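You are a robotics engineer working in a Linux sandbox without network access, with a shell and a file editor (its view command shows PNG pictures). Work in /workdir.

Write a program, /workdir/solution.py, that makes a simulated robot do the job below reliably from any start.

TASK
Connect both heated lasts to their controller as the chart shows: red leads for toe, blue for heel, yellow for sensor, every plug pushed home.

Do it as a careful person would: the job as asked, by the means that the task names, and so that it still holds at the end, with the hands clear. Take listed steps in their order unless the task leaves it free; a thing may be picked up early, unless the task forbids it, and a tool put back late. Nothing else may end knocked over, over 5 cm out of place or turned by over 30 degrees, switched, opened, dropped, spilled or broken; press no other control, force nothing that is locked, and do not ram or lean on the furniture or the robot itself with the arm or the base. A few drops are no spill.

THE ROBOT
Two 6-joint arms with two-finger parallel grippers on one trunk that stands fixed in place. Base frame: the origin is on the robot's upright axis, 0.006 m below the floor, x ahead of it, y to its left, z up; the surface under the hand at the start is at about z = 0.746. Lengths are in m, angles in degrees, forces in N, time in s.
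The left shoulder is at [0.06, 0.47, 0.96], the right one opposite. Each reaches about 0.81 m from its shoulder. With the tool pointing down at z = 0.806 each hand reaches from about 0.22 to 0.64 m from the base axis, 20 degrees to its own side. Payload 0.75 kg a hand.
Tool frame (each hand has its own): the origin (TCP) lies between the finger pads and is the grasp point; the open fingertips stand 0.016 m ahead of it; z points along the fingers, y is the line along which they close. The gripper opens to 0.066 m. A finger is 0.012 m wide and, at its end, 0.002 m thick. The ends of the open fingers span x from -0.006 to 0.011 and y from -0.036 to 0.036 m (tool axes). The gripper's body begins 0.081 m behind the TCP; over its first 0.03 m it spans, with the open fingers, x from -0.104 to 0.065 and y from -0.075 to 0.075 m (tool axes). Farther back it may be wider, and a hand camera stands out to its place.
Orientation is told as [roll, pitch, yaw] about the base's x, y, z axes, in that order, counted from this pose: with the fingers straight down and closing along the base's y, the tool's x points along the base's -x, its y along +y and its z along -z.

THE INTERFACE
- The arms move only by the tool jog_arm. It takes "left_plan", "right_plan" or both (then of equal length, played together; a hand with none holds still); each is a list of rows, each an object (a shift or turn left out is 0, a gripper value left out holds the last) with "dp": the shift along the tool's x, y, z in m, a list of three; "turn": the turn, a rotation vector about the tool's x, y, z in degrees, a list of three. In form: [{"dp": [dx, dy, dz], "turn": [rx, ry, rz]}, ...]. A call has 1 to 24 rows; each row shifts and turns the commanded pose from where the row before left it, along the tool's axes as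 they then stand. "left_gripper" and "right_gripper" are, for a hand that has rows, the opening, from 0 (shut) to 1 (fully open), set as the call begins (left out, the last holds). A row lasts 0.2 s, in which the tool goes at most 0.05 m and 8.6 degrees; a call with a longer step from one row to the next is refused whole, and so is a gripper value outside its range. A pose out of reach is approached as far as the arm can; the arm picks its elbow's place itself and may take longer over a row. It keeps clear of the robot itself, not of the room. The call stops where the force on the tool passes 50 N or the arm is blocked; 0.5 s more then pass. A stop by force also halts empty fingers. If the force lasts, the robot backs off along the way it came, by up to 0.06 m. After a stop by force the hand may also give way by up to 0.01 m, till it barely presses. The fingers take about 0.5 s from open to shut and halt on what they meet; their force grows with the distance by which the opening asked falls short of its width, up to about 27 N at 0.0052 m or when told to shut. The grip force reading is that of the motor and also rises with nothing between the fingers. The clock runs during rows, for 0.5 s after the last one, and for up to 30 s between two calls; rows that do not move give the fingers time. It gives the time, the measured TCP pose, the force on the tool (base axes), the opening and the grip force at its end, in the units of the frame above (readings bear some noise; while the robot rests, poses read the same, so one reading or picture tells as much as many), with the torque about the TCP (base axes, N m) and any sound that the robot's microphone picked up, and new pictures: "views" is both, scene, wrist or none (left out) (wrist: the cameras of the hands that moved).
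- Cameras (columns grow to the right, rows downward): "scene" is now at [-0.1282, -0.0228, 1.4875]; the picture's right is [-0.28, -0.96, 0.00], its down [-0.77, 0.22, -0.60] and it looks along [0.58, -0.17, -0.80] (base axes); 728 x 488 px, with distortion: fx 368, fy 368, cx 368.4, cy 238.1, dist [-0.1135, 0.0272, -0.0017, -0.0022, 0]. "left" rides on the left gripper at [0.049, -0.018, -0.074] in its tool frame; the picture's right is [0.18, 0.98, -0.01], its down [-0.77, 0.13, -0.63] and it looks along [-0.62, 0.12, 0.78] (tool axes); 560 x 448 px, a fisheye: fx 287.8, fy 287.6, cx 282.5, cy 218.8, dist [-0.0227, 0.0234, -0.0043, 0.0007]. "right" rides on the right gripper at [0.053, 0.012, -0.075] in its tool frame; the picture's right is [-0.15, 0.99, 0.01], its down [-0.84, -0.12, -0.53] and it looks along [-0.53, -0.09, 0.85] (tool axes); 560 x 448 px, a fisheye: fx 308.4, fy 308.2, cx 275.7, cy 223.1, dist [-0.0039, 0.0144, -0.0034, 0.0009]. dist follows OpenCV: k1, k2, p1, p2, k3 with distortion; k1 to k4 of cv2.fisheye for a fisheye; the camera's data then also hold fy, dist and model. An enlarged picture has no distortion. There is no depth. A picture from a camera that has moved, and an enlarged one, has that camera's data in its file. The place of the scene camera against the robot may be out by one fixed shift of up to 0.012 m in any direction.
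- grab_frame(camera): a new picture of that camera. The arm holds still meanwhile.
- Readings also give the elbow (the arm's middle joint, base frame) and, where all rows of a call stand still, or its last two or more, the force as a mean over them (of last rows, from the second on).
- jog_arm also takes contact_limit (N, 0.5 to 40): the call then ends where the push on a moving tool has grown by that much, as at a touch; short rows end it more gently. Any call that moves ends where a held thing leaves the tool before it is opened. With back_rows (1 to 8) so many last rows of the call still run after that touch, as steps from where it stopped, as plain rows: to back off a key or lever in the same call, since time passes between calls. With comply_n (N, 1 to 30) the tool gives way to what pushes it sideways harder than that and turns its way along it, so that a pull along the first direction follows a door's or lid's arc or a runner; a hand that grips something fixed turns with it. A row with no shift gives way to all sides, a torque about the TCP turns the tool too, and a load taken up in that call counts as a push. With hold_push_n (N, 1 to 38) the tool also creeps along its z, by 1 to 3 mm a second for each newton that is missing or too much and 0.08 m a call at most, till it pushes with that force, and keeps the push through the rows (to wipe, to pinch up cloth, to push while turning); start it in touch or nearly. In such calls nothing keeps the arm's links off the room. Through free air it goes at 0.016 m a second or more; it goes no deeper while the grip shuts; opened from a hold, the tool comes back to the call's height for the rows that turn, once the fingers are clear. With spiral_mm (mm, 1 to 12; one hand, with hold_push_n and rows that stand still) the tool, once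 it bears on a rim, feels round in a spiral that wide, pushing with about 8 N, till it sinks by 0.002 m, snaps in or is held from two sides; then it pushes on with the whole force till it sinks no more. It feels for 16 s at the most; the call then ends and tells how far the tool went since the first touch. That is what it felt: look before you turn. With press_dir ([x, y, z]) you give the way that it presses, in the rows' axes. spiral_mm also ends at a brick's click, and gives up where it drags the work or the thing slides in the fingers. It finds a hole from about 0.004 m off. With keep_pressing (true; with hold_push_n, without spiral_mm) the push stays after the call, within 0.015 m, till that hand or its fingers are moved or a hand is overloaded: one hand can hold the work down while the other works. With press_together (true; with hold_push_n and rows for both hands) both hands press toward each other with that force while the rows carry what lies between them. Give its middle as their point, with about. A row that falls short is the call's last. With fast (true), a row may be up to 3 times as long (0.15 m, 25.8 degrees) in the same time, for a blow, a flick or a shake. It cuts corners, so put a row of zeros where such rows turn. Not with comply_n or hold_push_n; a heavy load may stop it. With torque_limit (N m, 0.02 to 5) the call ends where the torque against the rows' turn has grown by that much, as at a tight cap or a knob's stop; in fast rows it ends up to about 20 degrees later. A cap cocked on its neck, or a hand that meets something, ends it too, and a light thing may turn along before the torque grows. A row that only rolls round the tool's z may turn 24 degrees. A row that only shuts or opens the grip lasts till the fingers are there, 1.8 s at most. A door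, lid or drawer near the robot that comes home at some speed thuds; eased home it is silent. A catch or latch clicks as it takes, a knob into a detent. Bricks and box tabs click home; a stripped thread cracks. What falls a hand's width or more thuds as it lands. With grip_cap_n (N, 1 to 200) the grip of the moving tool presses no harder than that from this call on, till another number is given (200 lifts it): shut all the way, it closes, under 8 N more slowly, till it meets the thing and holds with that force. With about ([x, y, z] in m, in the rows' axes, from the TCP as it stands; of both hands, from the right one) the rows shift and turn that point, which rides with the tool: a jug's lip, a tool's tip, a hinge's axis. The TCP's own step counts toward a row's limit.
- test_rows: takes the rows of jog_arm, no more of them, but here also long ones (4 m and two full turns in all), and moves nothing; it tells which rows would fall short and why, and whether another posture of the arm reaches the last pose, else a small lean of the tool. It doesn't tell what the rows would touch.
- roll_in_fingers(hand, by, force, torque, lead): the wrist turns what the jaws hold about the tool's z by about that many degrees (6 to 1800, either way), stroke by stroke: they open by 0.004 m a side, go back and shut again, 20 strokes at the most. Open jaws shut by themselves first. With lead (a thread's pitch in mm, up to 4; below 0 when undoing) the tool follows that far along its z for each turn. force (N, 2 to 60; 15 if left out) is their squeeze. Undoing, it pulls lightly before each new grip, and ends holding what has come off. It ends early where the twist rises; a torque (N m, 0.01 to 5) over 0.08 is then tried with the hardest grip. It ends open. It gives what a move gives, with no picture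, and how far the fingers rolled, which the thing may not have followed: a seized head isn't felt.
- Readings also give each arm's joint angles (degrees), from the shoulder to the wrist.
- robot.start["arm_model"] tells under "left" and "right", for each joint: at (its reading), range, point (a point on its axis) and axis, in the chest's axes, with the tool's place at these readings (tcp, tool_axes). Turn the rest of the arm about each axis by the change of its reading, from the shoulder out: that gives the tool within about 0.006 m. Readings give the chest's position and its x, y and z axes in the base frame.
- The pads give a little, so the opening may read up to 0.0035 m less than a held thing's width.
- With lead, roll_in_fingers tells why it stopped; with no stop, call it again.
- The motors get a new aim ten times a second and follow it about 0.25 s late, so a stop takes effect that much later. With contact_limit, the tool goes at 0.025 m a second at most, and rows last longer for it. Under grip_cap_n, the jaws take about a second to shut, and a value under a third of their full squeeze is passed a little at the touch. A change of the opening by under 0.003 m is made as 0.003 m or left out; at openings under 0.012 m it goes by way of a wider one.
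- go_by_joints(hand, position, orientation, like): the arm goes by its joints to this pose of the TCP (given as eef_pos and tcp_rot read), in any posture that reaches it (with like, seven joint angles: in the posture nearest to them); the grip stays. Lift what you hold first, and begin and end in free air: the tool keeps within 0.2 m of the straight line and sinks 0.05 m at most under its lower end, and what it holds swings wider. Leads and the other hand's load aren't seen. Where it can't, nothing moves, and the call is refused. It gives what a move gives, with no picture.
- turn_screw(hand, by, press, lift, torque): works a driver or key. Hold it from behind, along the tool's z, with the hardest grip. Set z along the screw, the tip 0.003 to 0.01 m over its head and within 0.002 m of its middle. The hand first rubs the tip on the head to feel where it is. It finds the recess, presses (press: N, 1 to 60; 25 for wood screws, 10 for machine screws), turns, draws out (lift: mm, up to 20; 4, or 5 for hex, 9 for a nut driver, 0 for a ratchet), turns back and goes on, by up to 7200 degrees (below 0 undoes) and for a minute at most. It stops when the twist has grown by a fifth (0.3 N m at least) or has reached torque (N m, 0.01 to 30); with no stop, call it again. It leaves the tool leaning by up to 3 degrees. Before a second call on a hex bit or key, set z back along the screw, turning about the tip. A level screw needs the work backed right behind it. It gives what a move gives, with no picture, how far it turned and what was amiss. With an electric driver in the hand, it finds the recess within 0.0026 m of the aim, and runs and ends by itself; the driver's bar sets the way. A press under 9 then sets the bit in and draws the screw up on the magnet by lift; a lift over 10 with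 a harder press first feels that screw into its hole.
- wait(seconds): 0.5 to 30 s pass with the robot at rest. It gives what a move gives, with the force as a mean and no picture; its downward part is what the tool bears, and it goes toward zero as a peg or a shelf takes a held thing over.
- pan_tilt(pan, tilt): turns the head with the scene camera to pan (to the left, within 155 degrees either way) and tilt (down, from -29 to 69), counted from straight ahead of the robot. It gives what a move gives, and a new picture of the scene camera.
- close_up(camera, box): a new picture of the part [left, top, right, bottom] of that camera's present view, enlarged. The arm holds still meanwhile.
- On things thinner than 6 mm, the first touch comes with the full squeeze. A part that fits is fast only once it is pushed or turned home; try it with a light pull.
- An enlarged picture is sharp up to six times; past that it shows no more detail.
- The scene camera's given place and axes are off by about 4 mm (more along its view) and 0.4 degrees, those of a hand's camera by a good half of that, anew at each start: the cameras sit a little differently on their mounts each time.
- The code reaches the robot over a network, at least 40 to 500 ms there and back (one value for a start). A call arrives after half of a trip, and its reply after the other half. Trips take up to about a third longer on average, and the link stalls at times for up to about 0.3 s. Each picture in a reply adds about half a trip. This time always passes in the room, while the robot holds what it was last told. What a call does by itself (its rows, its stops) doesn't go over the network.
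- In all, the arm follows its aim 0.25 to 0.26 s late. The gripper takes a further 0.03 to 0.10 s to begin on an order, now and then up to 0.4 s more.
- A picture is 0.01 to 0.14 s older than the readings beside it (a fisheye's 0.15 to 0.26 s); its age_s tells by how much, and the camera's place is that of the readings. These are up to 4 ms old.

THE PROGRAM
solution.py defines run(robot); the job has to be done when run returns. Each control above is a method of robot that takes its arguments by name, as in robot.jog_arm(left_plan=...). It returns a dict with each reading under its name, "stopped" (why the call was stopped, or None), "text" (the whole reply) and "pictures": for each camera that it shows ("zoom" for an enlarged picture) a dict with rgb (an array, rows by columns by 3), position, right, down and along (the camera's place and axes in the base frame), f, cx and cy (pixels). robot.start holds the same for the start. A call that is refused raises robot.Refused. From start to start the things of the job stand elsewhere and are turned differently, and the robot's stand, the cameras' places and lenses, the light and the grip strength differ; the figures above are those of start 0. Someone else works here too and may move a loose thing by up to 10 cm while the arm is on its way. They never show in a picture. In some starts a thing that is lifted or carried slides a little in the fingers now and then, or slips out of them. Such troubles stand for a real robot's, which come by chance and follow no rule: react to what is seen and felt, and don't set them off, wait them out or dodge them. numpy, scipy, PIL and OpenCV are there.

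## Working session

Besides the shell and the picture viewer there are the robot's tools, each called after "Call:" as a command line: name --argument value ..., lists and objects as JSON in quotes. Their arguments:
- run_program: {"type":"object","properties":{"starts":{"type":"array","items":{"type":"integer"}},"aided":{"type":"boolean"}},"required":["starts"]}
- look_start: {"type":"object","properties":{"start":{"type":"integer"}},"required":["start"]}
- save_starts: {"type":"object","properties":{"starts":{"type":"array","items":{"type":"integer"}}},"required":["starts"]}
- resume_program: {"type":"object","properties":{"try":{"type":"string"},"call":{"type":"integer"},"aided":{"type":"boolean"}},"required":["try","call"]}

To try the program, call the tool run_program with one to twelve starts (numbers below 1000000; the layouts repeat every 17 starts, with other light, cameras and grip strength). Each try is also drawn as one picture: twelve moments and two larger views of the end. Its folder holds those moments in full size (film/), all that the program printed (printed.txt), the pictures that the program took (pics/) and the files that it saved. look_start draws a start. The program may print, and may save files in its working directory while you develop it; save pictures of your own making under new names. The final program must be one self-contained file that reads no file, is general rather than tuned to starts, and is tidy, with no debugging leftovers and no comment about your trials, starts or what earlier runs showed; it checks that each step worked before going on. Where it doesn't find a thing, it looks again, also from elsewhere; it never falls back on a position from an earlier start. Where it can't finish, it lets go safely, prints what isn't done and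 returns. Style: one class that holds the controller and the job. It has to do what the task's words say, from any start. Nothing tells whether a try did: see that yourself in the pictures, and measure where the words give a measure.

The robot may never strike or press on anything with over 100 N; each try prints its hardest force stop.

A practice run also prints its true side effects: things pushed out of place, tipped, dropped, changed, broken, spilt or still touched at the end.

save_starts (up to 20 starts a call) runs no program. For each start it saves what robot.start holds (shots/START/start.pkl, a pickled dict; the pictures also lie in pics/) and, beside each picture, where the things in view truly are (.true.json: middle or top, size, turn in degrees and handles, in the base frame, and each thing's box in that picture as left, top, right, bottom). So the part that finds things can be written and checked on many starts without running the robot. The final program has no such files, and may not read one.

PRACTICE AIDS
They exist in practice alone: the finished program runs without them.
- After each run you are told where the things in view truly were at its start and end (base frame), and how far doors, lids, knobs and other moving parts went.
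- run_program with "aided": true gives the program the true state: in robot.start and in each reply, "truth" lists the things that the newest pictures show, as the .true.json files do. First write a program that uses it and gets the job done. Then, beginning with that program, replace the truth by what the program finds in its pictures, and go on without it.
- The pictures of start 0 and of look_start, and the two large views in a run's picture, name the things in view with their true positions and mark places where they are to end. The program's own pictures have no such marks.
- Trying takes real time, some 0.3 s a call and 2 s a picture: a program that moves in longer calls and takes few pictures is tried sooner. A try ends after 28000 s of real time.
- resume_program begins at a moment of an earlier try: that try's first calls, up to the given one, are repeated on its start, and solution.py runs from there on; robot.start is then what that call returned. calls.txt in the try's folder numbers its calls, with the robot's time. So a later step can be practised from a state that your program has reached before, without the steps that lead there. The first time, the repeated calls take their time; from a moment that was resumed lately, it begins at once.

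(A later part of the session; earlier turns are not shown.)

```bash
cd /workdir && sed -n 270,296p job.py; echo ......; sed -n 520,847p job.py
```

```text
            views = [(pic, inverse(camera_pose(pic)) @ self.socket_pose(socket)) for pic in pics]
            pic, plug = min(views, key=lambda v: abs(project(v[0], v[1][:3, 3])[0] - v[0]["rgb"].shape[1] / 2))
            out = standoff(pic, COLOURS[socket % 3], plug, self.scale)
            if out is not None and socket not in bare:
                seen[socket] = out
            elif out is None and socket in bare & self.home:
                self.home.remove(socket)
                self.sounds["pop"] -= 1
        moved = sorted(self.home, key=lambda socket: self.filled[socket] - seen.get(socket, 1))
        self.home = set(moved[max(self.sounds.pop("pop", 0), 0):])
        self.filled = {n: seen.get(n, out) for n, out in self.filled.items() if n in seen or n in self.home}
        self.reach_costs = {}

    def survey(self, thorough):
        """The leads as they lie now; if thorough, the hands also look where the head cannot."""
        pics = self.bench_pictures()
        self.check_sockets(pics)
        view = top_view(pics, [camera_pose(pic) for pic in pics], self.bench + BODY[2] * self.scale,
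                        (0.14, -0.68), (0.72, 0.62))
        plugs = {colour: self.loose_plugs(view, colour) for colour in COLOURS}
        leads = self.join_ends(view, plugs)
        if thorough:
            self.search(plugs, [lead.course[-1] for lead in leads if not lead.ends[1].seen])
            leads = self.join_ends(view, plugs)
        self.clutter = other_things(view, leads, self.bench, self.panel)
        return leads

......

    def choose(self, leads):
        """The next step: press a plug that is not home, else the cheapest move of a loose end."""
        for socket in set(self.filled) - self.home:
            if self.repeats("press", self.socket_pose(socket)) < 9:
                return self.plan_press(socket)
        best, least = None, np.inf
        for delay, wait, lead, end, socket in sorted(self.waiting_ends(leads), key=lambda option: option[0]):
            things = np.concatenate([self.clutter] + [lead_points(other, end) for other in leads])
            order = slice(None, None, 1 if end is lead.ends[0] else -1)
            course, shown = lead.course[order], lead.shown[order]
            planners = (("direct", 0, lambda: self.plan_direct(end.plug, socket, things)),
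                        ("shift", 2.5, lambda: self.plan_shift(end.plug, course, socket, things)),
                        ("drag", 4, lambda: self.plan_drag(end.plug, course, shown, socket, things)))
            for kind, floor, planner in planners if end.seen else planners[2:]:
                handicap = delay + wait * (kind == "direct") + self.repeats(kind, end.plug)
                if handicap + floor < least:
                    step = planner()
                    if handicap + step.cost < least:
                        step.kind, step.socket = kind, socket
                        best, least = step, handicap + step.cost
        return best

    # ------------------------------------------------------------ handling the leads

    def sight_plug(self, step, plug, reach):
        """Measures a plug anew with the hand's camera."""
        camera, colour = self.camera(step.hand), COLOURS[step.socket % 3]
        pic = self.look_at(step.hand, apply(inverse(self.tool(step.hand)), plug[:3, 3]))
        best, most = None, 0.4
        for yaw, roll in np.radians([(0, 0), (-18, 0), (18, 0), (0, -30), (0, 30)]):
            guess = inverse(camera) @ plug @ pose(axes=turn(2, yaw) @ turn(0, roll))
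            guess = seek_plug(pic, colour, guess, self.scale, reach)
            found, share = fit_plug(pic, colour, guess, self.scale, [0.006, 0.006, 0.006, 0.25, 0.1, 0.12])
            if share > most:
                best, most = camera @ found, share
            if most > 0.75:
                break
        if best is None:
            raise RuntimeError("the plug is not where it was")
        return best

    def sight_held(self, step):
        """Measures how the plug sits in the fingers; gives the picture and what plug and finger hide in it."""
        hand, colour = step.hand, COLOURS[step.socket % 3]
        arm, mount, opening = self.arms[hand], self.mount(hand), self.state[f"{hand}_opening"]
        if opening < 0.008:
            raise RuntimeError("the plug is not in the fingers")
        pic = self.look_at(hand, arm.held[:3, 3])
        finger = near_finger(pic, mount, opening + PAD_GIVE)
        hidden = mask(pic, [finger], 8)
        best, most = None, 0.4
        for pitch, reach in ((0, 0), (0, 0.012), (-0.25, 0.012), (0.25, 0.012), (-0.5, 0.012), (0.5, 0.012)):
            guess = inverse(mount) @ arm.held @ pose(axes=turn(1, pitch))
            if reach:
                guess = seek_plug(pic, colour, guess, self.scale, reach)
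            guess = inverse(mount) @ squared(mount @ guess)[0] @ pose(axes=turn(0, arm.cant))
            found, share = fit_plug(pic, colour, guess, self.scale, [0.005, 0.0007, 0.005, 0.05, 0.1, 0.012], hidden)
            if share > most:
                best, most = mount @ found, share + 0.02
            if most > 0.8:
                break
        if best is None:
            raise RuntimeError("the plug is not seen in the fingers")
        arm.cant = squared(best)[1]
        arm.held = best @ pose(axes=turn(0, -arm.cant))
        outlines = [pixels for _, pixels in plug_outlines(pic, inverse(mount) @ best, self.scale)]
        return pic, mask(pic, [finger, *outlines], 5)

    def sight_socket(self, step, mouth, near):
        """Measures the held plug and the socket's mouth in one picture."""
        pic, hidden = self.sight_held(step)
        middle = [0, self.row[step.socket], 0]
        camera = pose(middle) @ inverse(mouth) @ self.camera(step.hand)
        if not near:
            camera = seek_rings(pic, camera, self.row, self.scale, 0.008, hidden)
        sigma = [0.00005 if near else 0.0005, 0.003, 0.003, 0.001, 0.001, 0.001]
        camera, shares = fit_rings(pic, camera, self.row, self.scale, middle, sigma, hidden=hidden)
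        return self.camera(step.hand) @ inverse(camera) @ pose(middle) if shares[step.socket] > 0.15 else mouth

    def close_on(self, hand, plug):
        """Shuts the fingers and checks by their opening that they hold the plug and nothing else."""
        arm = self.arms[hand]
        arm.held, cant = squared(inverse(self.tool(hand)) @ plug)
        self.grip(hand, 0)
        extra = self.state[f"{hand}_opening"] + PAD_GIVE - 2 * BODY[1] * self.scale
        on_edges = 2 * (BODY[1] - BODY_ROUND) * (abs(np.cos(cant)) + abs(np.sin(cant)) - 1)
        arm.cant = cant if extra > max(on_edges / 2, 0.0007) else 0
        if not -0.002 < extra < on_edges + 0.0018:
            raise RuntimeError("the fingers did not close on the plug's sides")

    def take_plug(self, step):
        """Homes in on a lying plug, takes it by its sides and lifts it."""
        hand, plug, leeway = step.hand, step.handle, 0

        def over(height):
            """The tool above the grasp, turned from the plug's lie toward the planned one by up to leeway."""
            dip = np.clip(-np.arcsin(plug[2, 0]), 0, 0.4)
            lying = levelled(plug) @ pose(axes=turn(1, dip * (dip > 0.08)))
            skew = np.clip(untwist(inverse(lying) @ step.handle), -leeway, leeway) * [0, 0, 0, 1, 1, 1]
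            tool = lying @ twist(skew) @ step.grasp
            return pose(height * way_up(tool)) @ tool

        def aside():
            return abs(apply(inverse(self.tool(hand)), over(0)[:3, 3])[1])

        self.travel(hand, over(0.04), OPENING)
        plug = self.sight_plug(step, plug, 0.018)
        while not np.isfinite(self.posture_cost(hand, over(0.002), give=0.004)):
            leeway += 0.05
            if leeway > MOST_SKEW:
                raise RuntimeError("the plug lies out of reach")
        self.move(hand, over(0.015))
        plug = self.sight_plug(step, plug, 0.008)
        if aside() > 0.003:
            self.move(hand, over(0.013))
        self.move(hand, over(0), learn=False)
        if aside() > 0.0025 or np.linalg.norm((over(0) - self.tool(hand))[:3, 3]) > 0.0035:
            self.move(hand, over(0), learn=False)
        self.close_on(hand, plug)
        self.move(hand, pose(-0.008 * plug[:3, 0]) @ over(0.04), learn=False)
        self.sight_held(step)

    def take_cable(self, step):
        """Pinches a lying cable and lifts it."""
        hand, handle, lift = step.hand, step.handle, pose([0, 0, 0.035])
        self.travel(hand, lift @ handle @ step.grasp, OPENING)
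        pic = self.look_at(hand, apply(inverse(self.tool(hand)), handle[:3, 3]))
        across = np.arange(-0.012, 0.0121, 0.0005)
        points = apply(inverse(self.camera(hand)) @ handle, [[0, y, CABLE_RADIUS - BODY[2]] for y in across])
        tint = ndimage.gaussian_filter1d(sample(layers(pic)[COLOURS[step.socket % 3]], project(pic, points)), 3)
        if tint.max() < 0.22:
            raise RuntimeError("the cable is not where it was")
        tool = handle @ pose([0, across[np.argmax(tint - 5 * np.abs(across))], 0]) @ step.grasp
        self.move(hand, tool, learn=False)
        self.arms[hand].held = inverse(step.grasp)
        self.grip(hand, 0)
        if not SHUT < self.state[f"{hand}_opening"] < 3 * CABLE_RADIUS:
            raise RuntimeError("the fingers did not close on the cable")
        self.move(hand, lift @ tool, learn=False)

    def anchor(self, socket):
        """Where the cable for this socket is held by its other plug, if that is in."""
        return apply(self.socket_pose(partner(socket)), [-0.03, 0, 0]) if partner(socket) in self.filled else None

    def put_down(self, step, place):
        """Lays what the hand holds on the bench and lets go."""
        tool = place @ inverse(self.arms[step.hand].held)
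        tool = pose([0, 0, max(self.bench + 0.002 - apply(tool, hand_points(OPENING))[:, 2].min(), 0.001)]) @ tool
        self.travel(step.hand, pose([0, 0, 0.035]) @ tool, anchor=self.anchor(step.socket))
        self.move(step.hand, tool, learn=False)
        self.let_go(step.hand)

    def let_go(self, hand):
        """Opens the fingers a little and draws them back and up."""
        self.grip(hand, OPENING)
        self.arms[hand].held = None
        tool = self.tool(hand)
        self.follow(hand, [pose(length * way_out(tool)) @ tool for length in (0.02, 0.04, 0.06)], 0.4, learn=False)

    def plug_in(self, step):
        """Brings the held plug's pin to its socket by sight and pushes it in."""
        hand, socket, arm = step.hand, step.socket, self.arms[step.hand]
        cost, roll = self.best_roll(hand, socket, arm.held, give=0.003)
        if not np.isfinite(cost):
            raise RuntimeError("the plug sits badly in the fingers")
        pin = PIN[COLOURS[socket % 3]] * self.scale
        tip = pose([BODY[0] * self.scale + pin, 0, 0])
        mouth = self.panel @ pose([0, self.row[socket], 0])

        def before(gap):
            return mouth @ pose([-gap, 0, 0], turn(0, roll)) @ inverse(arm.held @ tip)

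        def offset():
            return (inverse(mouth) @ self.tool(hand) @ arm.held @ tip)[:3, 3]

        def futile():
            """Whether the pin stands on the socket's rim or the fingers have slid along the plug."""
            return not 0.0012 < offset()[0] < pin + 0.0045

        def lookout():
            return before(0.03) @ pose([0, 0.5 * self.mount(hand)[1, 3], 0])

        self.travel(hand, lookout(), anchor=self.anchor(socket))
        for _ in range(6):
            mouth = self.sight_socket(step, mouth, near=False)
            for gap in (0.02, 0.013):
                self.move(hand, before(gap))
            mouth = self.sight_socket(step, mouth, near=True)
            for gap in (0.008, 0.003):
                self.move(hand, before(gap))
            if np.linalg.norm(offset()[1:]) < 0.002:
                self.move(hand, before(-0.004), learn=False)
                if self.push_home(step, before(0)[:3, :3], futile) or offset()[0] > 0.0045:
                    self.filled[socket], self.rolls[socket] = 0.0, roll
                    self.let_go(hand)
                    return
            self.move(hand, pose(-0.015 * mouth[:3, 0]) @ self.tool(hand), learn=False)
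            self.move(hand, lookout(), learn=False)
        raise RuntimeError("the pin did not go in")

    def press_in(self, step):
        """Grips a plug that is only partly in its socket anew and pushes it home."""
        hand, plug = step.hand, step.handle

        def behind(length):
            tool = pose(plug[:3, 3], step.handle[:3, :3]) @ step.grasp
            return pose(length * way_out(tool)) @ tool

        self.travel(hand, behind(0.05), OPENING)
        self.move(hand, behind(0.025))
        plug = self.sight_plug(step, plug, 0.006)
        for length in (0.012, 0):
            self.move(hand, behind(length))
        try:
            self.close_on(hand, plug)
            self.push_home(step, behind(0)[:3, :3], lambda: False)
        finally:
            self.filled[step.socket] = 0.0
            self.let_go(hand)

    def push_home(self, step, axes, futile):
        """Pushes harder step by step, at last with a wiggle, until the plug is heard to snap in."""
        self.sounds["snap"] = 0
        ramp = [(force, 0, 0) for force in (6, 11, 15, 19, 23)]
        wiggle = [(25, 0, 2), (25, 0, -2), (28, 2, 0), (28, -2, 0), (32, 0, 0)]
        with contextlib.suppress(*self.setbacks):
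            for force, pitch, yaw in ramp + wiggle:
                rocked = turn(1, np.radians(pitch)) @ turn(2, np.radians(yaw)) @ axes
                self.push(step.hand, force * self.panel[:3, 0], self.arms[step.hand].held[:3, 3], rocked)
                if self.sounds["snap"] or futile():
                    break
            self.relax(step.hand)
        if self.sounds["snap"]:
            self.home.add(step.socket)
        return step.socket in self.home

    # ------------------------------------------------------------ the whole job

    def recover(self, step):
        """After a setback, lays down what the hand still holds."""
        hand, arm = step.hand, self.arms[step.hand]
        if arm.held is None or self.state[f"{hand}_opening"] < SHUT:
            return
        plug = self.tool(hand) @ arm.held
        x, _, z = apply(inverse(self.panel), plug[:3, 3])
        if plug[2, 3] > self.bench + 0.02:
            if x > -0.045:
                self.move(hand, pose(-0.03 * self.panel[:3, 0]) @ self.tool(hand), learn=False)
            shift = [min(-0.1 - x, 0), 0, (BODY[2] - SOCKET_HEIGHT) * self.scale - z]
            self.put_down(step, pose(self.panel[:3, :3] @ shift) @ levelled(plug))

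    def shed(self, hand):
        """Shuts and opens the raised fingers until they shut on nothing, since a cable may cling to one."""
        for _ in range(10):
            with contextlib.suppress(*self.setbacks):
                self.grip(hand, 0)
                empty = self.state[f"{hand}_opening"] < SHUT
                self.grip(hand, OPENING)
                if empty:
                    return

    def withdraw(self, hand, from_cable=False):
        """Lets go and parks the hand; if it is stopped on the way, it frees its fingers and rises a little."""
        for attempt in range(4):
            with contextlib.suppress(*self.setbacks):
                if attempt:
                    self.shed(hand)
                if self.arms[hand].held is not None or attempt:
                    self.let_go(hand)
                if from_cable:
                    self.shed(hand)
                return self.park(hand)
        raise RuntimeError(f"the {hand} hand could not be drawn clear")

    def carry_out(self, step):
        """Takes one step and leaves the hand empty and parked, whether the step worked or not."""
        self.attempts[step.socket] += 1
        self.tried.append(step)
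        try:
            if step.kind == "press":
                self.press_in(step)
            elif step.kind == "direct":
                self.take_plug(step)
                self.plug_in(step)
            else:
                (self.take_plug if step.kind == "shift" else self.take_cable)(step)
                self.put_down(step, step.place)
        except self.setbacks:
            with contextlib.suppress(*self.setbacks):
                self.recover(step)
        self.withdraw(step.hand, from_cable=step.kind == "drag")

    def prepare(self):
        for hand in HANDS:
            self.park(hand)
        self.find_panel()
        for hand in HANDS:
            self.calibrate(hand)

    def connect(self):
        """Looks, takes one step and looks again, until every plug is home or no step is left."""
        thorough = False
        while True:
            leads = self.survey(thorough)
            step = self.choose(leads)
            if len(self.home) == 12 or (step is None and thorough):
                return
            if step is not None:
                self.carry_out(step)
            thorough = step is None or step.kind == "drag"

    def work(self):
        """Does the job and prints how far it got."""
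        try:
            self.prepare()
            self.connect()
        except self.setbacks as trouble:
            print(f"Stopped: {trouble}.")
        for socket in sorted(set(range(12)) - self.home):
            fault = "is not pushed home" if socket in self.filled else "is not in"
            print(f"Not done: the {COLOURS[socket % 3]} plug for the {GROUPS[socket // 3]} {fault}.")
        if len(self.home) == 12:
            print("All twelve plugs are home.")


def run(robot):
    Wiring(robot).work()
```

```bash
cd /workdir && cat arm.py; cat dev.py; cat an15.py; cat an21.py; cat ed.py; cat res.py; cat sm.sh lg.sh
```

```text
# ---------------------------------------------------------------- arms

def forward(shoulder, q):
    """The tool's pose and the arm's Jacobian at six joint angles."""
    waist = turn(2, q[0])
    elbow = shoulder + waist @ turn(1, q[1]) @ UPPER_ARM
    forearm = waist @ turn(1, q[1] + q[2] - np.pi / 2)
    wrist = elbow + forearm[:, 0] * FOREARM
    bent = forearm @ turn(0, q[3]) @ turn(1, q[4])
    tcp = wrist + bent[:, 0] * HAND
    axes = np.array([waist[:, 2], waist[:, 1], waist[:, 1], forearm[:, 0], bent[:, 1], bent[:, 0]])
    levers = tcp - np.array([shoulder, shoulder, elbow, wrist, wrist, wrist])
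    return pose(tcp, bent @ turn(0, q[5]) @ turn(1, np.pi / 2)), np.c_[np.cross(axes, levers), axes].T


def backward(shoulder, tool):
    """The joint angles for a pose of the tool, elbow up."""
    wrist = tool[:3, 3] - HAND * tool[:3, 2] - shoulder
    upper, crook = np.linalg.norm(UPPER_ARM), np.arctan2(UPPER_ARM[0], UPPER_ARM[2])
    span = np.clip(np.linalg.norm(wrist), 0.05, upper + FOREARM - 1e-4)
    waist = np.arctan2(wrist[1], wrist[0])
    lean = (np.arctan2(np.hypot(*wrist[:2]), wrist[2]) - crook
            - np.arccos((upper ** 2 + span ** 2 - FOREARM ** 2) / (2 * upper * span)))
    elbow = np.pi + crook - np.arccos((upper ** 2 + FOREARM ** 2 - span ** 2) / (2 * upper * FOREARM))
    m = (turn(2, waist) @ turn(1, lean + elbow - np.pi / 2)).T @ tool[:3, :3] @ turn(1, -np.pi / 2)
    return np.array([waist, lean, elbow, np.arctan2(m[1, 0], -m[2, 0]), np.arccos(np.clip(m[0, 0], -1, 1)),
                     np.arctan2(m[0, 1], m[0, 2])])


def true_tool(shoulder, q, errors):
    """Where the tool truly is when the joints read q."""
    return forward(shoulder + errors[:3], q + errors[3:9] + errors[9:15] * forward(shoulder, q)[1][2])[0]


def row_count(start, end):
    """How many rows at full speed lie between two poses."""
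    step = untwist(inverse(start) @ end)
    return max(np.linalg.norm(step[:3]) / 0.03, np.linalg.norm(step[3:]) / np.radians(7))


def spare_reach(shoulder, wrists):
    """How much farther the wrist could go from these places."""
    out, up = np.linalg.norm((wrists - shoulder)[..., :2], axis=-1), (wrists - shoulder)[..., 2]
    lowest_elbow = turn(1, MOST_LEAN) @ UPPER_ARM
    leaning = (out > lowest_elbow[0]) & (up * lowest_elbow[0] < out * lowest_elbow[2])
    spare = np.where(leaning, FOREARM - np.hypot(out - lowest_elbow[0], up - lowest_elbow[2]), 1)
    return np.minimum(np.minimum(spare, 0.602 - np.hypot(out, up)), out - 0.12)


@functools.cache
def hand_points(opening):
    """Points on the surface of the hand, in the tool's frame."""
    def block(xs, ys, zs):
        return np.stack(np.meshgrid(xs, ys, zs), -1).reshape(-1, 3)

    parts = [block([-0.034, 0, 0.034], np.linspace(-0.075, 0.075, 7), [-0.086, -0.108]),
             block([0.045, 0.066], [-0.028, 0, 0.028], [-0.067, -0.085]),
             block([-0.06, -0.085, -0.112], [-0.022, 0.022], [-0.103, -0.14]),
             block([-0.035, 0.035], [-0.035, 0.035], [-0.14, -0.2])]
    for t in np.linspace(0, 1, 6):
        wide, out = 0.005 + 0.023 * t, opening / 2 + 0.002 + 0.021 * t
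        parts.append(block([-wide, 0, wide], [-out, out], [FINGERTIP - 0.066 * t]))
    return np.concatenate(parts)


def near_finger(pic, mount, opening):
    """The corners, in a hand camera's picture, of the finger that hides one side of a held plug."""
    side = np.sign(mount[1, 3])
    corners = [[x, side * (opening / 2 + y + out), z] for x, y, z in FINGER_EDGE for out in (0, 0.02)]
    return project(pic, apply(inverse(mount), corners))


def grip_pose(lean, roll, above, scale):
    """The tool's pose in a lying plug's frame.

    The fingers lean toward the pin, the hand is rolled about the plug, and the lowest corner
    of the open fingertips is that far above the plug's underside.
    """
    axes = turn(0, roll) @ turn(1, -lean) @ FINGERS_DOWN
    drop = np.abs(axes[2, :2]) @ [0.006, OPENING / 2 + 0.002]
    return pose([0.002, 0, above + drop - BODY[2] * scale] - axes[:, 2] * FINGERTIP, axes)


def way_up(tool):
    """The most nearly upright direction that runs between the fingers."""
    return unit([0, 0, 1] - tool[2, 1] * tool[:3, 1])


def way_out(tool):
    """The direction, back and up, in which the open fingers leave a plug."""
    return unit(0.8 * way_up(tool) - tool[:3, 2])


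def squared(plug):
    """A plug's pose (tool frame) once flat pads have closed on it, and the angle by which it is rolled from that."""
    axis, across = unit(plug[:3, 0] * [1, 0, 1]), np.array([0, np.sign(plug[1, 1]), 0])
    up = np.cross(axis, across)
    return pose(plug[:3, 3] * [1, 0, 1], np.c_[axis, across, up]), np.arctan2(plug[:3, 1] @ up, plug[:3, 1] @ across)


def box_clearance(points, boxes):
    """The least distance of points from boxes given by two corners; below zero inside one."""
    beyond = np.maximum(boxes[:, 0] - points[..., None, :], points[..., None, :] - boxes[:, 1])
    return (np.linalg.norm(np.maximum(beyond, 0), axis=-1) + np.minimum(beyond.max(-1), 0)).min((-1, -2))


def ease(t):
    t = np.clip(t, 0, 1)
    return t * t * (3 - 2 * t)


# How far along and how far aside the tool is at even steps of an arc.
PROGRESS = ease(np.linspace(-0.095, 1.095, 31))
BULGE = ease(np.linspace(0, 3.33, 31)) * ease(np.linspace(3.33, 0, 31))


def arcs(shoulder, start, goal):
    """Ways of the tool between two poses that bulge by various shifts and never flip the wrist."""
    first, last = backward(shoulder, start), backward(shoulder, goal)
    even = first + np.outer(PROGRESS, last - first)
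    line = [pose(start[:3, 3] + s * (goal - start)[:3, 3], forward(shoulder, q)[0][:3, :3])
            for s, q in zip(PROGRESS, even)]
    for x, z in itertools.product(np.arange(-0.12, 0.07, 0.02), np.arange(0, 0.19, 0.02)):
        shift = np.array([x, 0, z])
        tools = np.array([pose(b * shift) @ tool for b, tool in zip(BULGE, line)])
        spare = spare_reach(shoulder, tools[:, :3, 3] - HAND * tools[:, :3, 2])
        qs = np.array([backward(shoulder, tool) for tool in tools])
        if np.abs(np.diff(qs, axis=0)).max() > 0.6 or qs[:, 4].min() < 0.14 or np.abs(qs).max() > 3:
            tools = np.array([forward(shoulder, q)[0] for q in np.c_[qs[:, :3], even[:, 3:]]])
        yield SimpleNamespace(shift=shift, tools=tools, spare=spare)


# ---- dev hooks
import pickle,sys,time,traceback
from PIL import Image
np.set_printoptions(precision=1,suppress=True,linewidth=220)
CALLS=[0];NN=[0];T0=time.time()
def log(*a):
    with open('log.txt','a') as f: print('%4d'%CALLS[0],*a,file=f)
def save(im,tag=''):
    NN[0]+=1;Image.fromarray(im).save('d%04d_%s.jpg'%(CALLS[0],tag),quality=88)
def draw_plug(p,plug,sc,colour,im=None):
    im=p['rgb'].copy() if im is None else im
    for pts,pix in plug_outlines(p,plug,sc):
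        m,_=spread(pts,pix,50)
        for x in project(p,apply(plug,m)):
            if abs(x).max()<3000: cv2.circle(im,tuple(np.round(x).astype(int).tolist()),1,(0,255,0),-1)
    x=np.clip(project(p,apply(plug,[(BODY[0]+PIN[colour])*sc,0,0])),-3000,3000)
    cv2.drawMarker(im,tuple(np.round(x).astype(int).tolist()),(255,255,255),cv2.MARKER_CROSS,9)
    return im
def draw_rings(p,C,row,sc,im=None):
    im=p['rgb'].copy() if im is None else im
    for u in row:
        for r in (RING_OUTER,RING_INNER,0.0002):
            for x in project(p,apply(inverse(C),circle(30)*r*sc+[0,u,0])):
                if abs(x).max()<3000: cv2.circle(im,tuple(np.round(x).astype(int).tolist()),1,(255,0,255),-1)
    return im
def draw_view(V,leads,clutter=()):
    L=V['layers']
    im=np.clip(L['light'],0,1)[...,None]*[70,70,70]+np.clip(L['red'],0,1)[...,None]*[350,0,0]+np.clip(L['blue'],0,1)[...,None]*[0,100,350]+np.clip(L['yellow'],0,1)[...,None]*[250,250,0]
    im=np.ascontiguousarray(np.clip(im,0,255).astype(np.uint8));Ci=inverse(camera_pose(V))
    px=lambda x:tuple(np.round(project(V,apply(Ci,x))).astype(int).tolist())
    for l in leads:
        for x in l.course[::2]: cv2.circle(im,px(x),1,(255,255,255) if l.ends[1].seen else (255,0,255),-1)
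        for e in l.ends: cv2.arrowedLine(im,px(e.plug[:3,3]),px(apply(e.plug,[.03,0,0])),(0,255,0),1,tipLength=.3)
    for x in clutter[:len(clutter)//2]: cv2.circle(im,px(x[:3]),0,(0,255,255),-1)
    return im
class Spy:
    def __init__(s,r): s.r=r;s.start=r.start;s.Refused=r.Refused;s.pic=None
    def __getattr__(s,n):
        def f(**k):
            o=getattr(s.r,n)(**k);CALLS[0]+=1
            if o.get('pictures'): s.pic=list(o['pictures'].values())[0]
            x=[l for l in o['text'].split('\n') if not l.startswith(('left','right','chest','head p','clock','truth','stops so'))]
            if n in('jog_arm','go_by_joints','wait') and (x or o['stopped']): log('   !!',n,o['stopped'],x)
            return o
        return f
LAST={}
def spyfn(name):
    f=globals()[name]
    def g(*a,**k):
        r=f(*a,**k);LAST.setdefault(name,[]).append(r);del LAST[name][:-8];return r
    globals()[name]=g
for n in ('fit_plug','fit_rings','top_view'): spyfn(n)
def mm(T): d=untwist(T);return '%s %s'%(d[:3]*1e3,np.degrees(d[3:]))
def shares(): return [round(float(r[1]),2) for r in LAST.pop('fit_plug',[])]
RESUME=None;STEPS=[99]
class Done(BaseException): pass
class Dev(Wiring):
    def __init__(s,r):
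        if not RESUME: return super().__init__(r)
        super().__init__(SimpleNamespace(start=pickle.load(open('/workdir/shots/0/start.pkl','rb')),Refused=r.Refused));s.robot,s.state=r,r.start
    def prepare(s):
        if not RESUME: return super().prepare()
        d=pickle.load(open('/workdir/runs/%s/s%04d.pkl'%RESUME,'rb'));CALLS[0]=RESUME[1]
        for p in d['lenses'].values(): p['rgb']=np.zeros(p['rgb'],np.uint8)
        for h in HANDS: s.arms[h].__dict__.update(d['arms'][h].__dict__)
        del d['arms'],d['reach_costs'];s.__dict__.update(d)
        if not s.rolls: s.rolls={n:0 for n in s.home};s.filled={n:0 for n in s.home}
    def calibrate(s,h):
        super().calibrate(h);e=s.arms[h].errors
        log('CAL',h,e[:3]*1e3,np.degrees(e[3:9]),np.degrees(e[10:14]),e[15:18]*1e3,np.degrees(e[18:]),[int((r[1]>.4).sum()) for r in LAST.pop('fit_rings')],'panel',mm(s.panel),round(s.scale,3))
    def dump(s):
        pickle.dump({k:v for k,v in s.__dict__.items() if k not in('robot','state','lenses','setbacks')}|{'lenses':{k:{a:(b if a!='rgb' else b.shape) for a,b in p.items() if a!='layers'} for k,p in s.lenses.items()}},open('s%04d.pkl'%CALLS[0],'wb'))
    def survey(s,th):
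        s.dump();n=len(LAST.pop('top_view',[]))
        L=super().survey(th);save(draw_view(LAST['top_view'][0],L,s.clutter),'top')
        log('SURVEY',th,'home',sorted(s.home),sorted(set(s.filled)-s.home) or '',[l.colour[0]+''.join('?o'[e.seen] if e.socket is None else '#' for e in l.ends) for l in L],'t=%d'%(time.time()-T0));return L
    def choose(s,L):
        STEPS[0]-=1
        if STEPS[0]<0: raise Done
        st=super().choose(L)
        if st: log('STEP',st.hand,COLOURS[st.socket%3],st.socket,'cost %.1f'%st.cost,'at',mm(inverse(s.panel)@st.handle),'grasp',Rotation.from_matrix(st.grasp[:3,:3]@FINGERS_DOWN).as_euler('yxz',degrees=True),'z%.0f'%(st.grasp[2,3]*1e3),'' if st.kind=='direct' else 'SHIFT-'+st.kind+' '+(mm(inverse(s.panel)@st.place) if st.kind!='press' else ''))
        return st
    def follow(s,h,poses,*a,**k):
        super().follow(h,poses,*a,**k)
        if VERB: log('   mv',(s.tool(h)-poses[-1])[:3,3]*1e3,np.round(s.state[h+'_force']))
    def sight_plug(s,st,plug,*a):
        h=st.hand;c=COLOURS[st.socket%3]
        try: r=super().sight_plug(st,plug,*a)
        except RuntimeError: save(draw_plug(s.robot.pic,inverse(s.camera(h))@plug,s.scale,c),'noplug');log('  noplug',shares());raise
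        save(draw_plug(s.robot.pic,inverse(s.camera(h))@r,s.scale,c),'plug');log('  plug',shares(),mm(inverse(plug)@r));return r
    def sight_held(s,st):
        h=st.hand;c=COLOURS[st.socket%3];b=s.arms[h].held
        try: r=super().sight_held(st)
        except RuntimeError: save(draw_plug(s.robot.pic,inverse(s.mount(h))@b,s.scale,c),'noheld');log('  noheld',shares());raise
        if LAST.pop('new',0): save(draw_plug(r[0],inverse(s.mount(h))@s.arms[h].held@pose(axes=turn(0,s.arms[h].cant)),s.scale,c),'held')
        log('  held',shares(),mm(inverse(b)@s.arms[h].held),'c%.0f'%np.degrees(s.arms[h].cant),s.state[h+'_opening'],s.state[h+'_grasp_force']);return r
    def grip(s,h,o):
        super().grip(h,o)
        if o<.005: LAST['new']=1;log('  grip',s.state[h+'_opening'],s.state[h+'_grasp_force'])
    def sight_socket(s,st,mouth,near):
        r=super().sight_socket(st,mouth,near);h=st.hand;p=s.robot.pic
        save(draw_rings(p,inverse(r)@s.camera(h),[0],s.scale,draw_plug(p,inverse(s.mount(h))@s.arms[h].held,s.scale,COLOURS[st.socket%3])),'ring')
        LAST['off']=lambda:(inverse(r)@s.tool(h)@s.arms[h].held@pose([(BODY[0]+PIN[COLOURS[st.socket%3]])*s.scale,0,0]))[:3,3]
        log('  ring %.2f'%LAST['fit_rings'][-1][1][st.socket],(inverse(mouth)@r)[:3,3]*1e3,'plug',mm(inverse(r)@s.tool(h)@s.arms[h].held));return r
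    def push_home(s,st,*a):
        h=st.hand
        if st.kind=='press': LAST['off']=lambda:(inverse(s.socket_pose(st.socket))@s.tool(h)@s.arms[h].held)[:3,3]
        LAST['tr']=[];o=LAST['off']()
        r=super().push_home(st,*a);log('  PUSH',r,o*1e3,' '.join(LAST['tr']),'end',LAST['off']()*1e3);return r
    def push(s,h,f,*a):
        try: super().push(h,f,*a)
        finally: LAST['tr'].append('%d:%s'%(round(np.linalg.norm(f)),LAST['off']()*1e3))
    def shed(s,h):
        c=CALLS[0];super().shed(h)
        if CALLS[0]-c>2: log('  !! SHED',CALLS[0]-c)
    def recover(s,*a):
        log('  SETBACK',sys.exc_info()[1]);super().recover(*a)
VERB=True
def run(robot):
    d=Dev(Spy(robot))
    try: d.work()
    except Done: pass
    except Exception: log(traceback.format_exc());print('CRASH')
    finally: log('END',len(d.home),'missing',sorted(set(range(12))-d.home),'steps',len(d.tried),'t=%d'%(time.time()-T0))
# offline planner replay on recorded surveys
from hs import *
import time
np.set_printoptions(precision=0,suppress=True,linewidth=200)
def mm(T): d=untwist(T);return '%d,%d,%d'%(d[0]*1e3,d[1]*1e3,np.degrees(d[5]))
def replay(d,call):
    w=state(d,call);Z=zooms(d);pics=[load(Z[call+k]) for k in (1,2,3)]
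    if not w.rolls: w.rolls={n:0 for n in w.home};w.filled={n:0 for n in w.home}
    w.bench_pictures=lambda:pics
    t=time.time();L=w.survey(False);t1=time.time();st=w.choose(L)
    print(d[-7:],call,len(w.home),[l.colour[0]+''.join('?o'[e.seen] if e.socket is None else '#' for e in l.ends) for l in L],end=' ')
    if st: print(st.kind,st.hand,st.socket,'%.1f'%st.cost,mm(inverse(w.panel)@st.handle),Rotation.from_matrix(st.grasp[:3,:3]@FINGERS_DOWN).as_euler('yxz',degrees=True),'z%.0f'%(st.grasp[2,3]*1e3),mm(inverse(w.panel)@st.place) if hasattr(st,'place') else '',end=' ')
    print('t %.1f %.1f'%(t1-t,time.time()-t1));return w,L,st
if __name__=='__main__':
    d='runs/'+sys.argv[1]
    for c in map(int,sys.argv[2:] or [f[-8:-4] for f in sorted(glob.glob(d+'/s0*.pkl'))]): replay(d,c)
from an15 import *
w,L,st=replay('runs/034_start258',344)
t=pose([0,0,-.002])@st.handle@st.grasp
print('low',apply(t,hand_points(OPENING))[:-FINGER_POINTS,2].min()-w.bench,{k[1]:round(v,1) for k,v in w.reach_costs.items() if k[0]=='right' and k[2]==11})
for c in (347,437):
    w,L,st=replay('runs/034_start243',c)
    lead=[l for l in L if l.colour=='blue' and any(e.socket==1 for e in l.ends)][0]
    end=[e for e in lead.ends if e.socket is None][0];o=slice(None,None,1 if end is lead.ends[0] else -1)
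    course,shown=lead.course[o],lead.shown[o];plug=end.plug
    things=np.concatenate([w.clutter]+[lead_points(x,end) for x in L])
    print(mm(inverse(w.panel)@plug),len(course),[ (round(g[0],1),g[1]) for g in w.any_grasps(plug,things,(0,-12,12,-22,22,-32,32,45,-45,55,-55),(0.001,0.0055))])
    things=things[cdist(things[:,:3],course).min(1)>1e-6]
    for n in range(5,len(course)-12,5):
        ahead,tail=course[n-3]-course[n+3],np.linalg.norm(plug[:3,3]-course[n])
        handle=pose([*course[n,:2],w.bench+BODY[2]*w.scale],turn(2,np.arctan2(ahead[1],ahead[0])))
        G=w.any_grasps(handle,things,[0],[-.001]);G2=w.any_grasps(handle,things,[-12,12,-22,22],[-.001])
        gain=max([np.linalg.norm(plug[:3,3]-s)-tail for s,_ in w.free_spots(course[n],things) if (len(course)-n)*TRACE_STEP-np.linalg.norm(s-course[-1])>.025] or [-1])
        print(n,mm(inverse(w.panel)@handle),'z%.0f'%((course[n,2]-w.bench)*1e3),shown[n],'tail %.3f gain %.3f'%(tail,gain),[round(float(g[0]),1) for g in G],[round(float(g[0]),1) for g in G2])
def sub(f,a,b,n=1):
    s=open(f).read();assert s.count(a)>=1,(f,a);open(f,'w').write(s.replace(a,b) if n==0 else s.replace(a,b,n))
def between(f,a,b,new):
    s=open(f).read();i=s.index(a);j=s.index(b,i) if b else len(s);open(f,'w').write(s[:i]+new+s[j:])
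RESUME=('027_start226',413);STEPS=[12]
_c=Wiring.choose
def c(s,L):
    if STEPS[0]<11: return _c(s,L)
    P=lambda x,y,a:s.panel@pose([x,y,-.0326],turn(2,np.radians(a)))
    return SimpleNamespace(cost=0,hand='right',kind='drag',socket=2,handle=P(-.1004,.1062,48),place=P(-.16,.066,79.7),grasp=grip_pose(np.radians(15),0,-.001,s.scale))
Wiring.choose=c
#!/bin/sh
# sm.sh PREFIX : one-screen summary of trouble in each run
for d in /workdir/runs/$1*; do r=$(basename $d); echo "== $r"; grep -E "SHIFT|SETBACK|!!|END|PUSH False|SURVEY True|Error|noplug|noheld" $d/log.txt | grep -v "None \['heard: snap'\]" | sed 's/  */ /g; s/\[ /[/g; s/ \]/]/g; s/\. / /g; s/\.\]/]/g; s/(the readings are.*//; s/\[-*0 -*0 /[/g' | cut -c1-${2:-150}; done
#!/bin/sh
# lg.sh RUN [grep pattern]
grep -E "${2:-.}" /workdir/runs/$1/log.txt | sed 's/  */ /g; s/\[ /[/g; s/ \]/]/g; s/\. / /g; s/\.\]/]/g' | cut -c1-${3:-210}
```

```bash
cd /workdir && ./lg.sh 034_start243 "STEP|SURVEY|SETBACK|END" 200; cat tops.py; ls runs/034_start243/*top* | tr '\n' ' '
```

```text
 40 SURVEY False home [] ['roo', 'roo', 'boo', 'boo', 'yoo', 'yoo'] t=80
 40 STEP right yellow 8 cost 0.2 at [-97.1 -41.2 -32.5] [0 0 65.9] grasp [-30 0 -0] z11 
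 66 SURVEY False home [8] ['roo', 'roo', 'boo', 'boo', 'y#o', 'yoo'] t=142
 66 STEP right yellow 11 cost 1.8 at [-38.7 -343.5 -32.5] [0 0 -44.9] grasp [-40 0 -0] z11 
 95 SURVEY False home [8, 11] ['roo', 'roo', 'boo', 'boo', 'y##', 'yoo'] t=212
 95 STEP right red 9 cost 2.5 at [-53.3 -383.6 -32.5] [0 0 -76.5] grasp [-30 10 -0] z13 
 122 SURVEY False home [8, 9, 11] ['ro#', 'roo', 'boo', 'boo', 'y##', 'yoo'] t=273
 122 STEP right red 6 cost 2.3 at [-54.3 -24.7 -32.5] [0 0 19.8] grasp [-15 0 -0] z11 SHIFT-shift [-90 -64.7 -32.5] [0 0 59.7]
 139 SURVEY False home [8, 9, 11] ['r#o', 'roo', 'boo', 'boo', 'y##', 'yoo'] t=315
 139 STEP right yellow 5 cost 4.4 at [-39 -2.4 -32.5] [0 0 -62.9] grasp [-15 22 0] z15 SHIFT-shift [-160 37.6 -32.5] [0 0 -89.5]
 156 SURVEY False home [8, 9, 11] ['r#o', 'roo', 'boo', 'boo', 'y##', 'yoo'] t=359
 156 STEP right red 6 cost 3.8 at [-116.5 -24.6 -32.5] [0 0 45.1] grasp [-30 32 0] z16 SHIFT-shift [-125 -64.6 -32.5] [0 0 72.6]
 173 SURVEY False home [8, 9, 11] ['r#o', 'roo', 'boo', 'boo', 'y##', 'yoo'] t=409
 173 STEP right red 6 cost 0.2 at [-146.9 -40.1 -32.5] [0 0 64.6] grasp [-35 0 -0] z11 
 200 SURVEY False home [6, 8, 9, 11] ['r##', 'roo', 'boo', 'boo', 'y##', 'yoo'] t=474
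 200 STEP right yellow 5 cost 0.6 at [-160.8 32.9 -32.5] [0 0 -89.8] grasp [-20 0 -0] z12 
 226 SURVEY False home [5, 6, 8, 9, 11] ['r##', 'roo', 'boo', 'boo', 'y##', 'y#o'] t=546
 226 STEP left yellow 2 cost 7.2 at [-28.1 309.7 -32.5] [0 0 62] grasp [-42 -12 -0] z13 SHIFT-shift [-125 269.7 -32.5] [0 0 61.4]
 243 SURVEY False home [5, 6, 8, 9, 11] ['r##', 'roo', 'boo', 'boo', 'y##', 'yo#'] t=594
 243 STEP left red 0 cost 1.7 at [-37.5 337.6 -32.5] [0 0 64.1] grasp [-40 -10 -0] z12 
 270 SURVEY False home [0, 5, 6, 8, 9, 11] ['r##', 'r#o', 'boo', 'boo', 'y##', 'y#o'] t=667
 270 STEP left red 3 cost 0.8 at [-129.6 42.2 -32.5] [0 0 -83.4] grasp [-35 0 -0] z11 
 299 SURVEY False home [0, 3, 5, 6, 8, 9, 11] ['r##', 'r##', 'boo', 'boo', 'y##', 'y#?'] t=743
 299 STEP left yellow 2 cost 7.0 at [-106.4 133 -32.5] [0 0 109.5] grasp [-15 0 180] z9 SHIFT-drag [-160 53 -32.5] [0 0 86.9]
 317 SURVEY True home [0, 3, 5, 6, 8, 9, 11] ['r##', 'r##', 'boo', 'boo', 'y##', 'y#o'] t=799
 317 STEP left blue 1 cost 2.4 at [-250.7 442.6 -32.5] [0 0 132.7] grasp [-40 -10 -0] z12 
 350 SURVEY False home [0, 1, 3, 5, 6, 8, 9, 11] ['r##', 'r##', 'boo', 'bo#', 'y##', 'y#o'] t=890
 350 STEP right blue 7 cost 0.2 at [-212.6 51.2 -32.5] [0 0 102.1] grasp [-35 0 -0] z11 
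 379 SURVEY False home [0, 1, 3, 5, 6, 7, 8, 9, 11] ['r##', 'r##', 'bo#', 'b#o', 'y##', 'y#o'] t=965
 379 STEP right blue 10 cost 1.0 at [-143.1 -299.8 -32.5] [0 0 -56.9] grasp [-40 0 -0] z11 
 408 SURVEY False home [0, 1, 3, 5, 6, 7, 8, 9, 10, 11] ['r##', 'r##', 'b##', 'b#o', 'y##', 'y#o'] t=1038
 408 STEP left yellow 2 cost 3.1 at [-134.5 233.3 -32.5] [0 0 99.1] grasp [-30 0 -0] z15 
 437 SURVEY False home [0, 1, 2, 3, 5, 6, 7, 8, 9, 10, 11] ['r##', 'r##', 'b##', 'bo#', 'y##', 'y##'] t=1120
 440 SURVEY True home [0, 1, 2, 3, 5, 6, 7, 8, 9, 10, 11] ['r##', 'r##', 'b##', 'bo#', 'y##', 'y##'] t=1126
 440 END 11 missing [4] steps 16 t=1127
import sys,glob
from PIL import Image,ImageDraw
run,box,cols=sys.argv[1],eval(sys.argv[2]),int(sys.argv[3]);cs=sys.argv[4:]
w,h=box[2]-box[0],box[3]-box[1]
im=Image.new('RGB',(w*cols,h*((len(cs)-1)//cols+1)))
for i,c in enumerate(cs):
    a=Image.open('runs/%s/d%04d_top.jpg'%(run,int(c))).crop(box);ImageDraw.Draw(a).text((2,2),c,fill='lime');im.paste(a,(w*(i%cols),h*(i//cols)))
im.save('v/m.png')
runs/034_start243/d0040_top.jpg runs/034_start243/d0066_top.jpg runs/034_start243/d0095_top.jpg runs/034_start243/d0122_top.jpg runs/034_start243/d0139_top.jpg runs/034_start243/d0156_top.jpg runs/034_start243/d0173_top.jpg runs/034_start243/d0200_top.jpg runs/034_start243/d0226_top.jpg runs/034_start243/d0243_top.jpg runs/034_start243/d0270_top.jpg runs/034_start243/d0299_top.jpg runs/034_start243/d0317_top.jpg runs/034_start243/d0350_top.jpg runs/034_start243/d0379_top.jpg runs/034_start243/d0408_top.jpg runs/034_start243/d0437_top.jpg runs/034_start243/d0440_top.jpg 
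```

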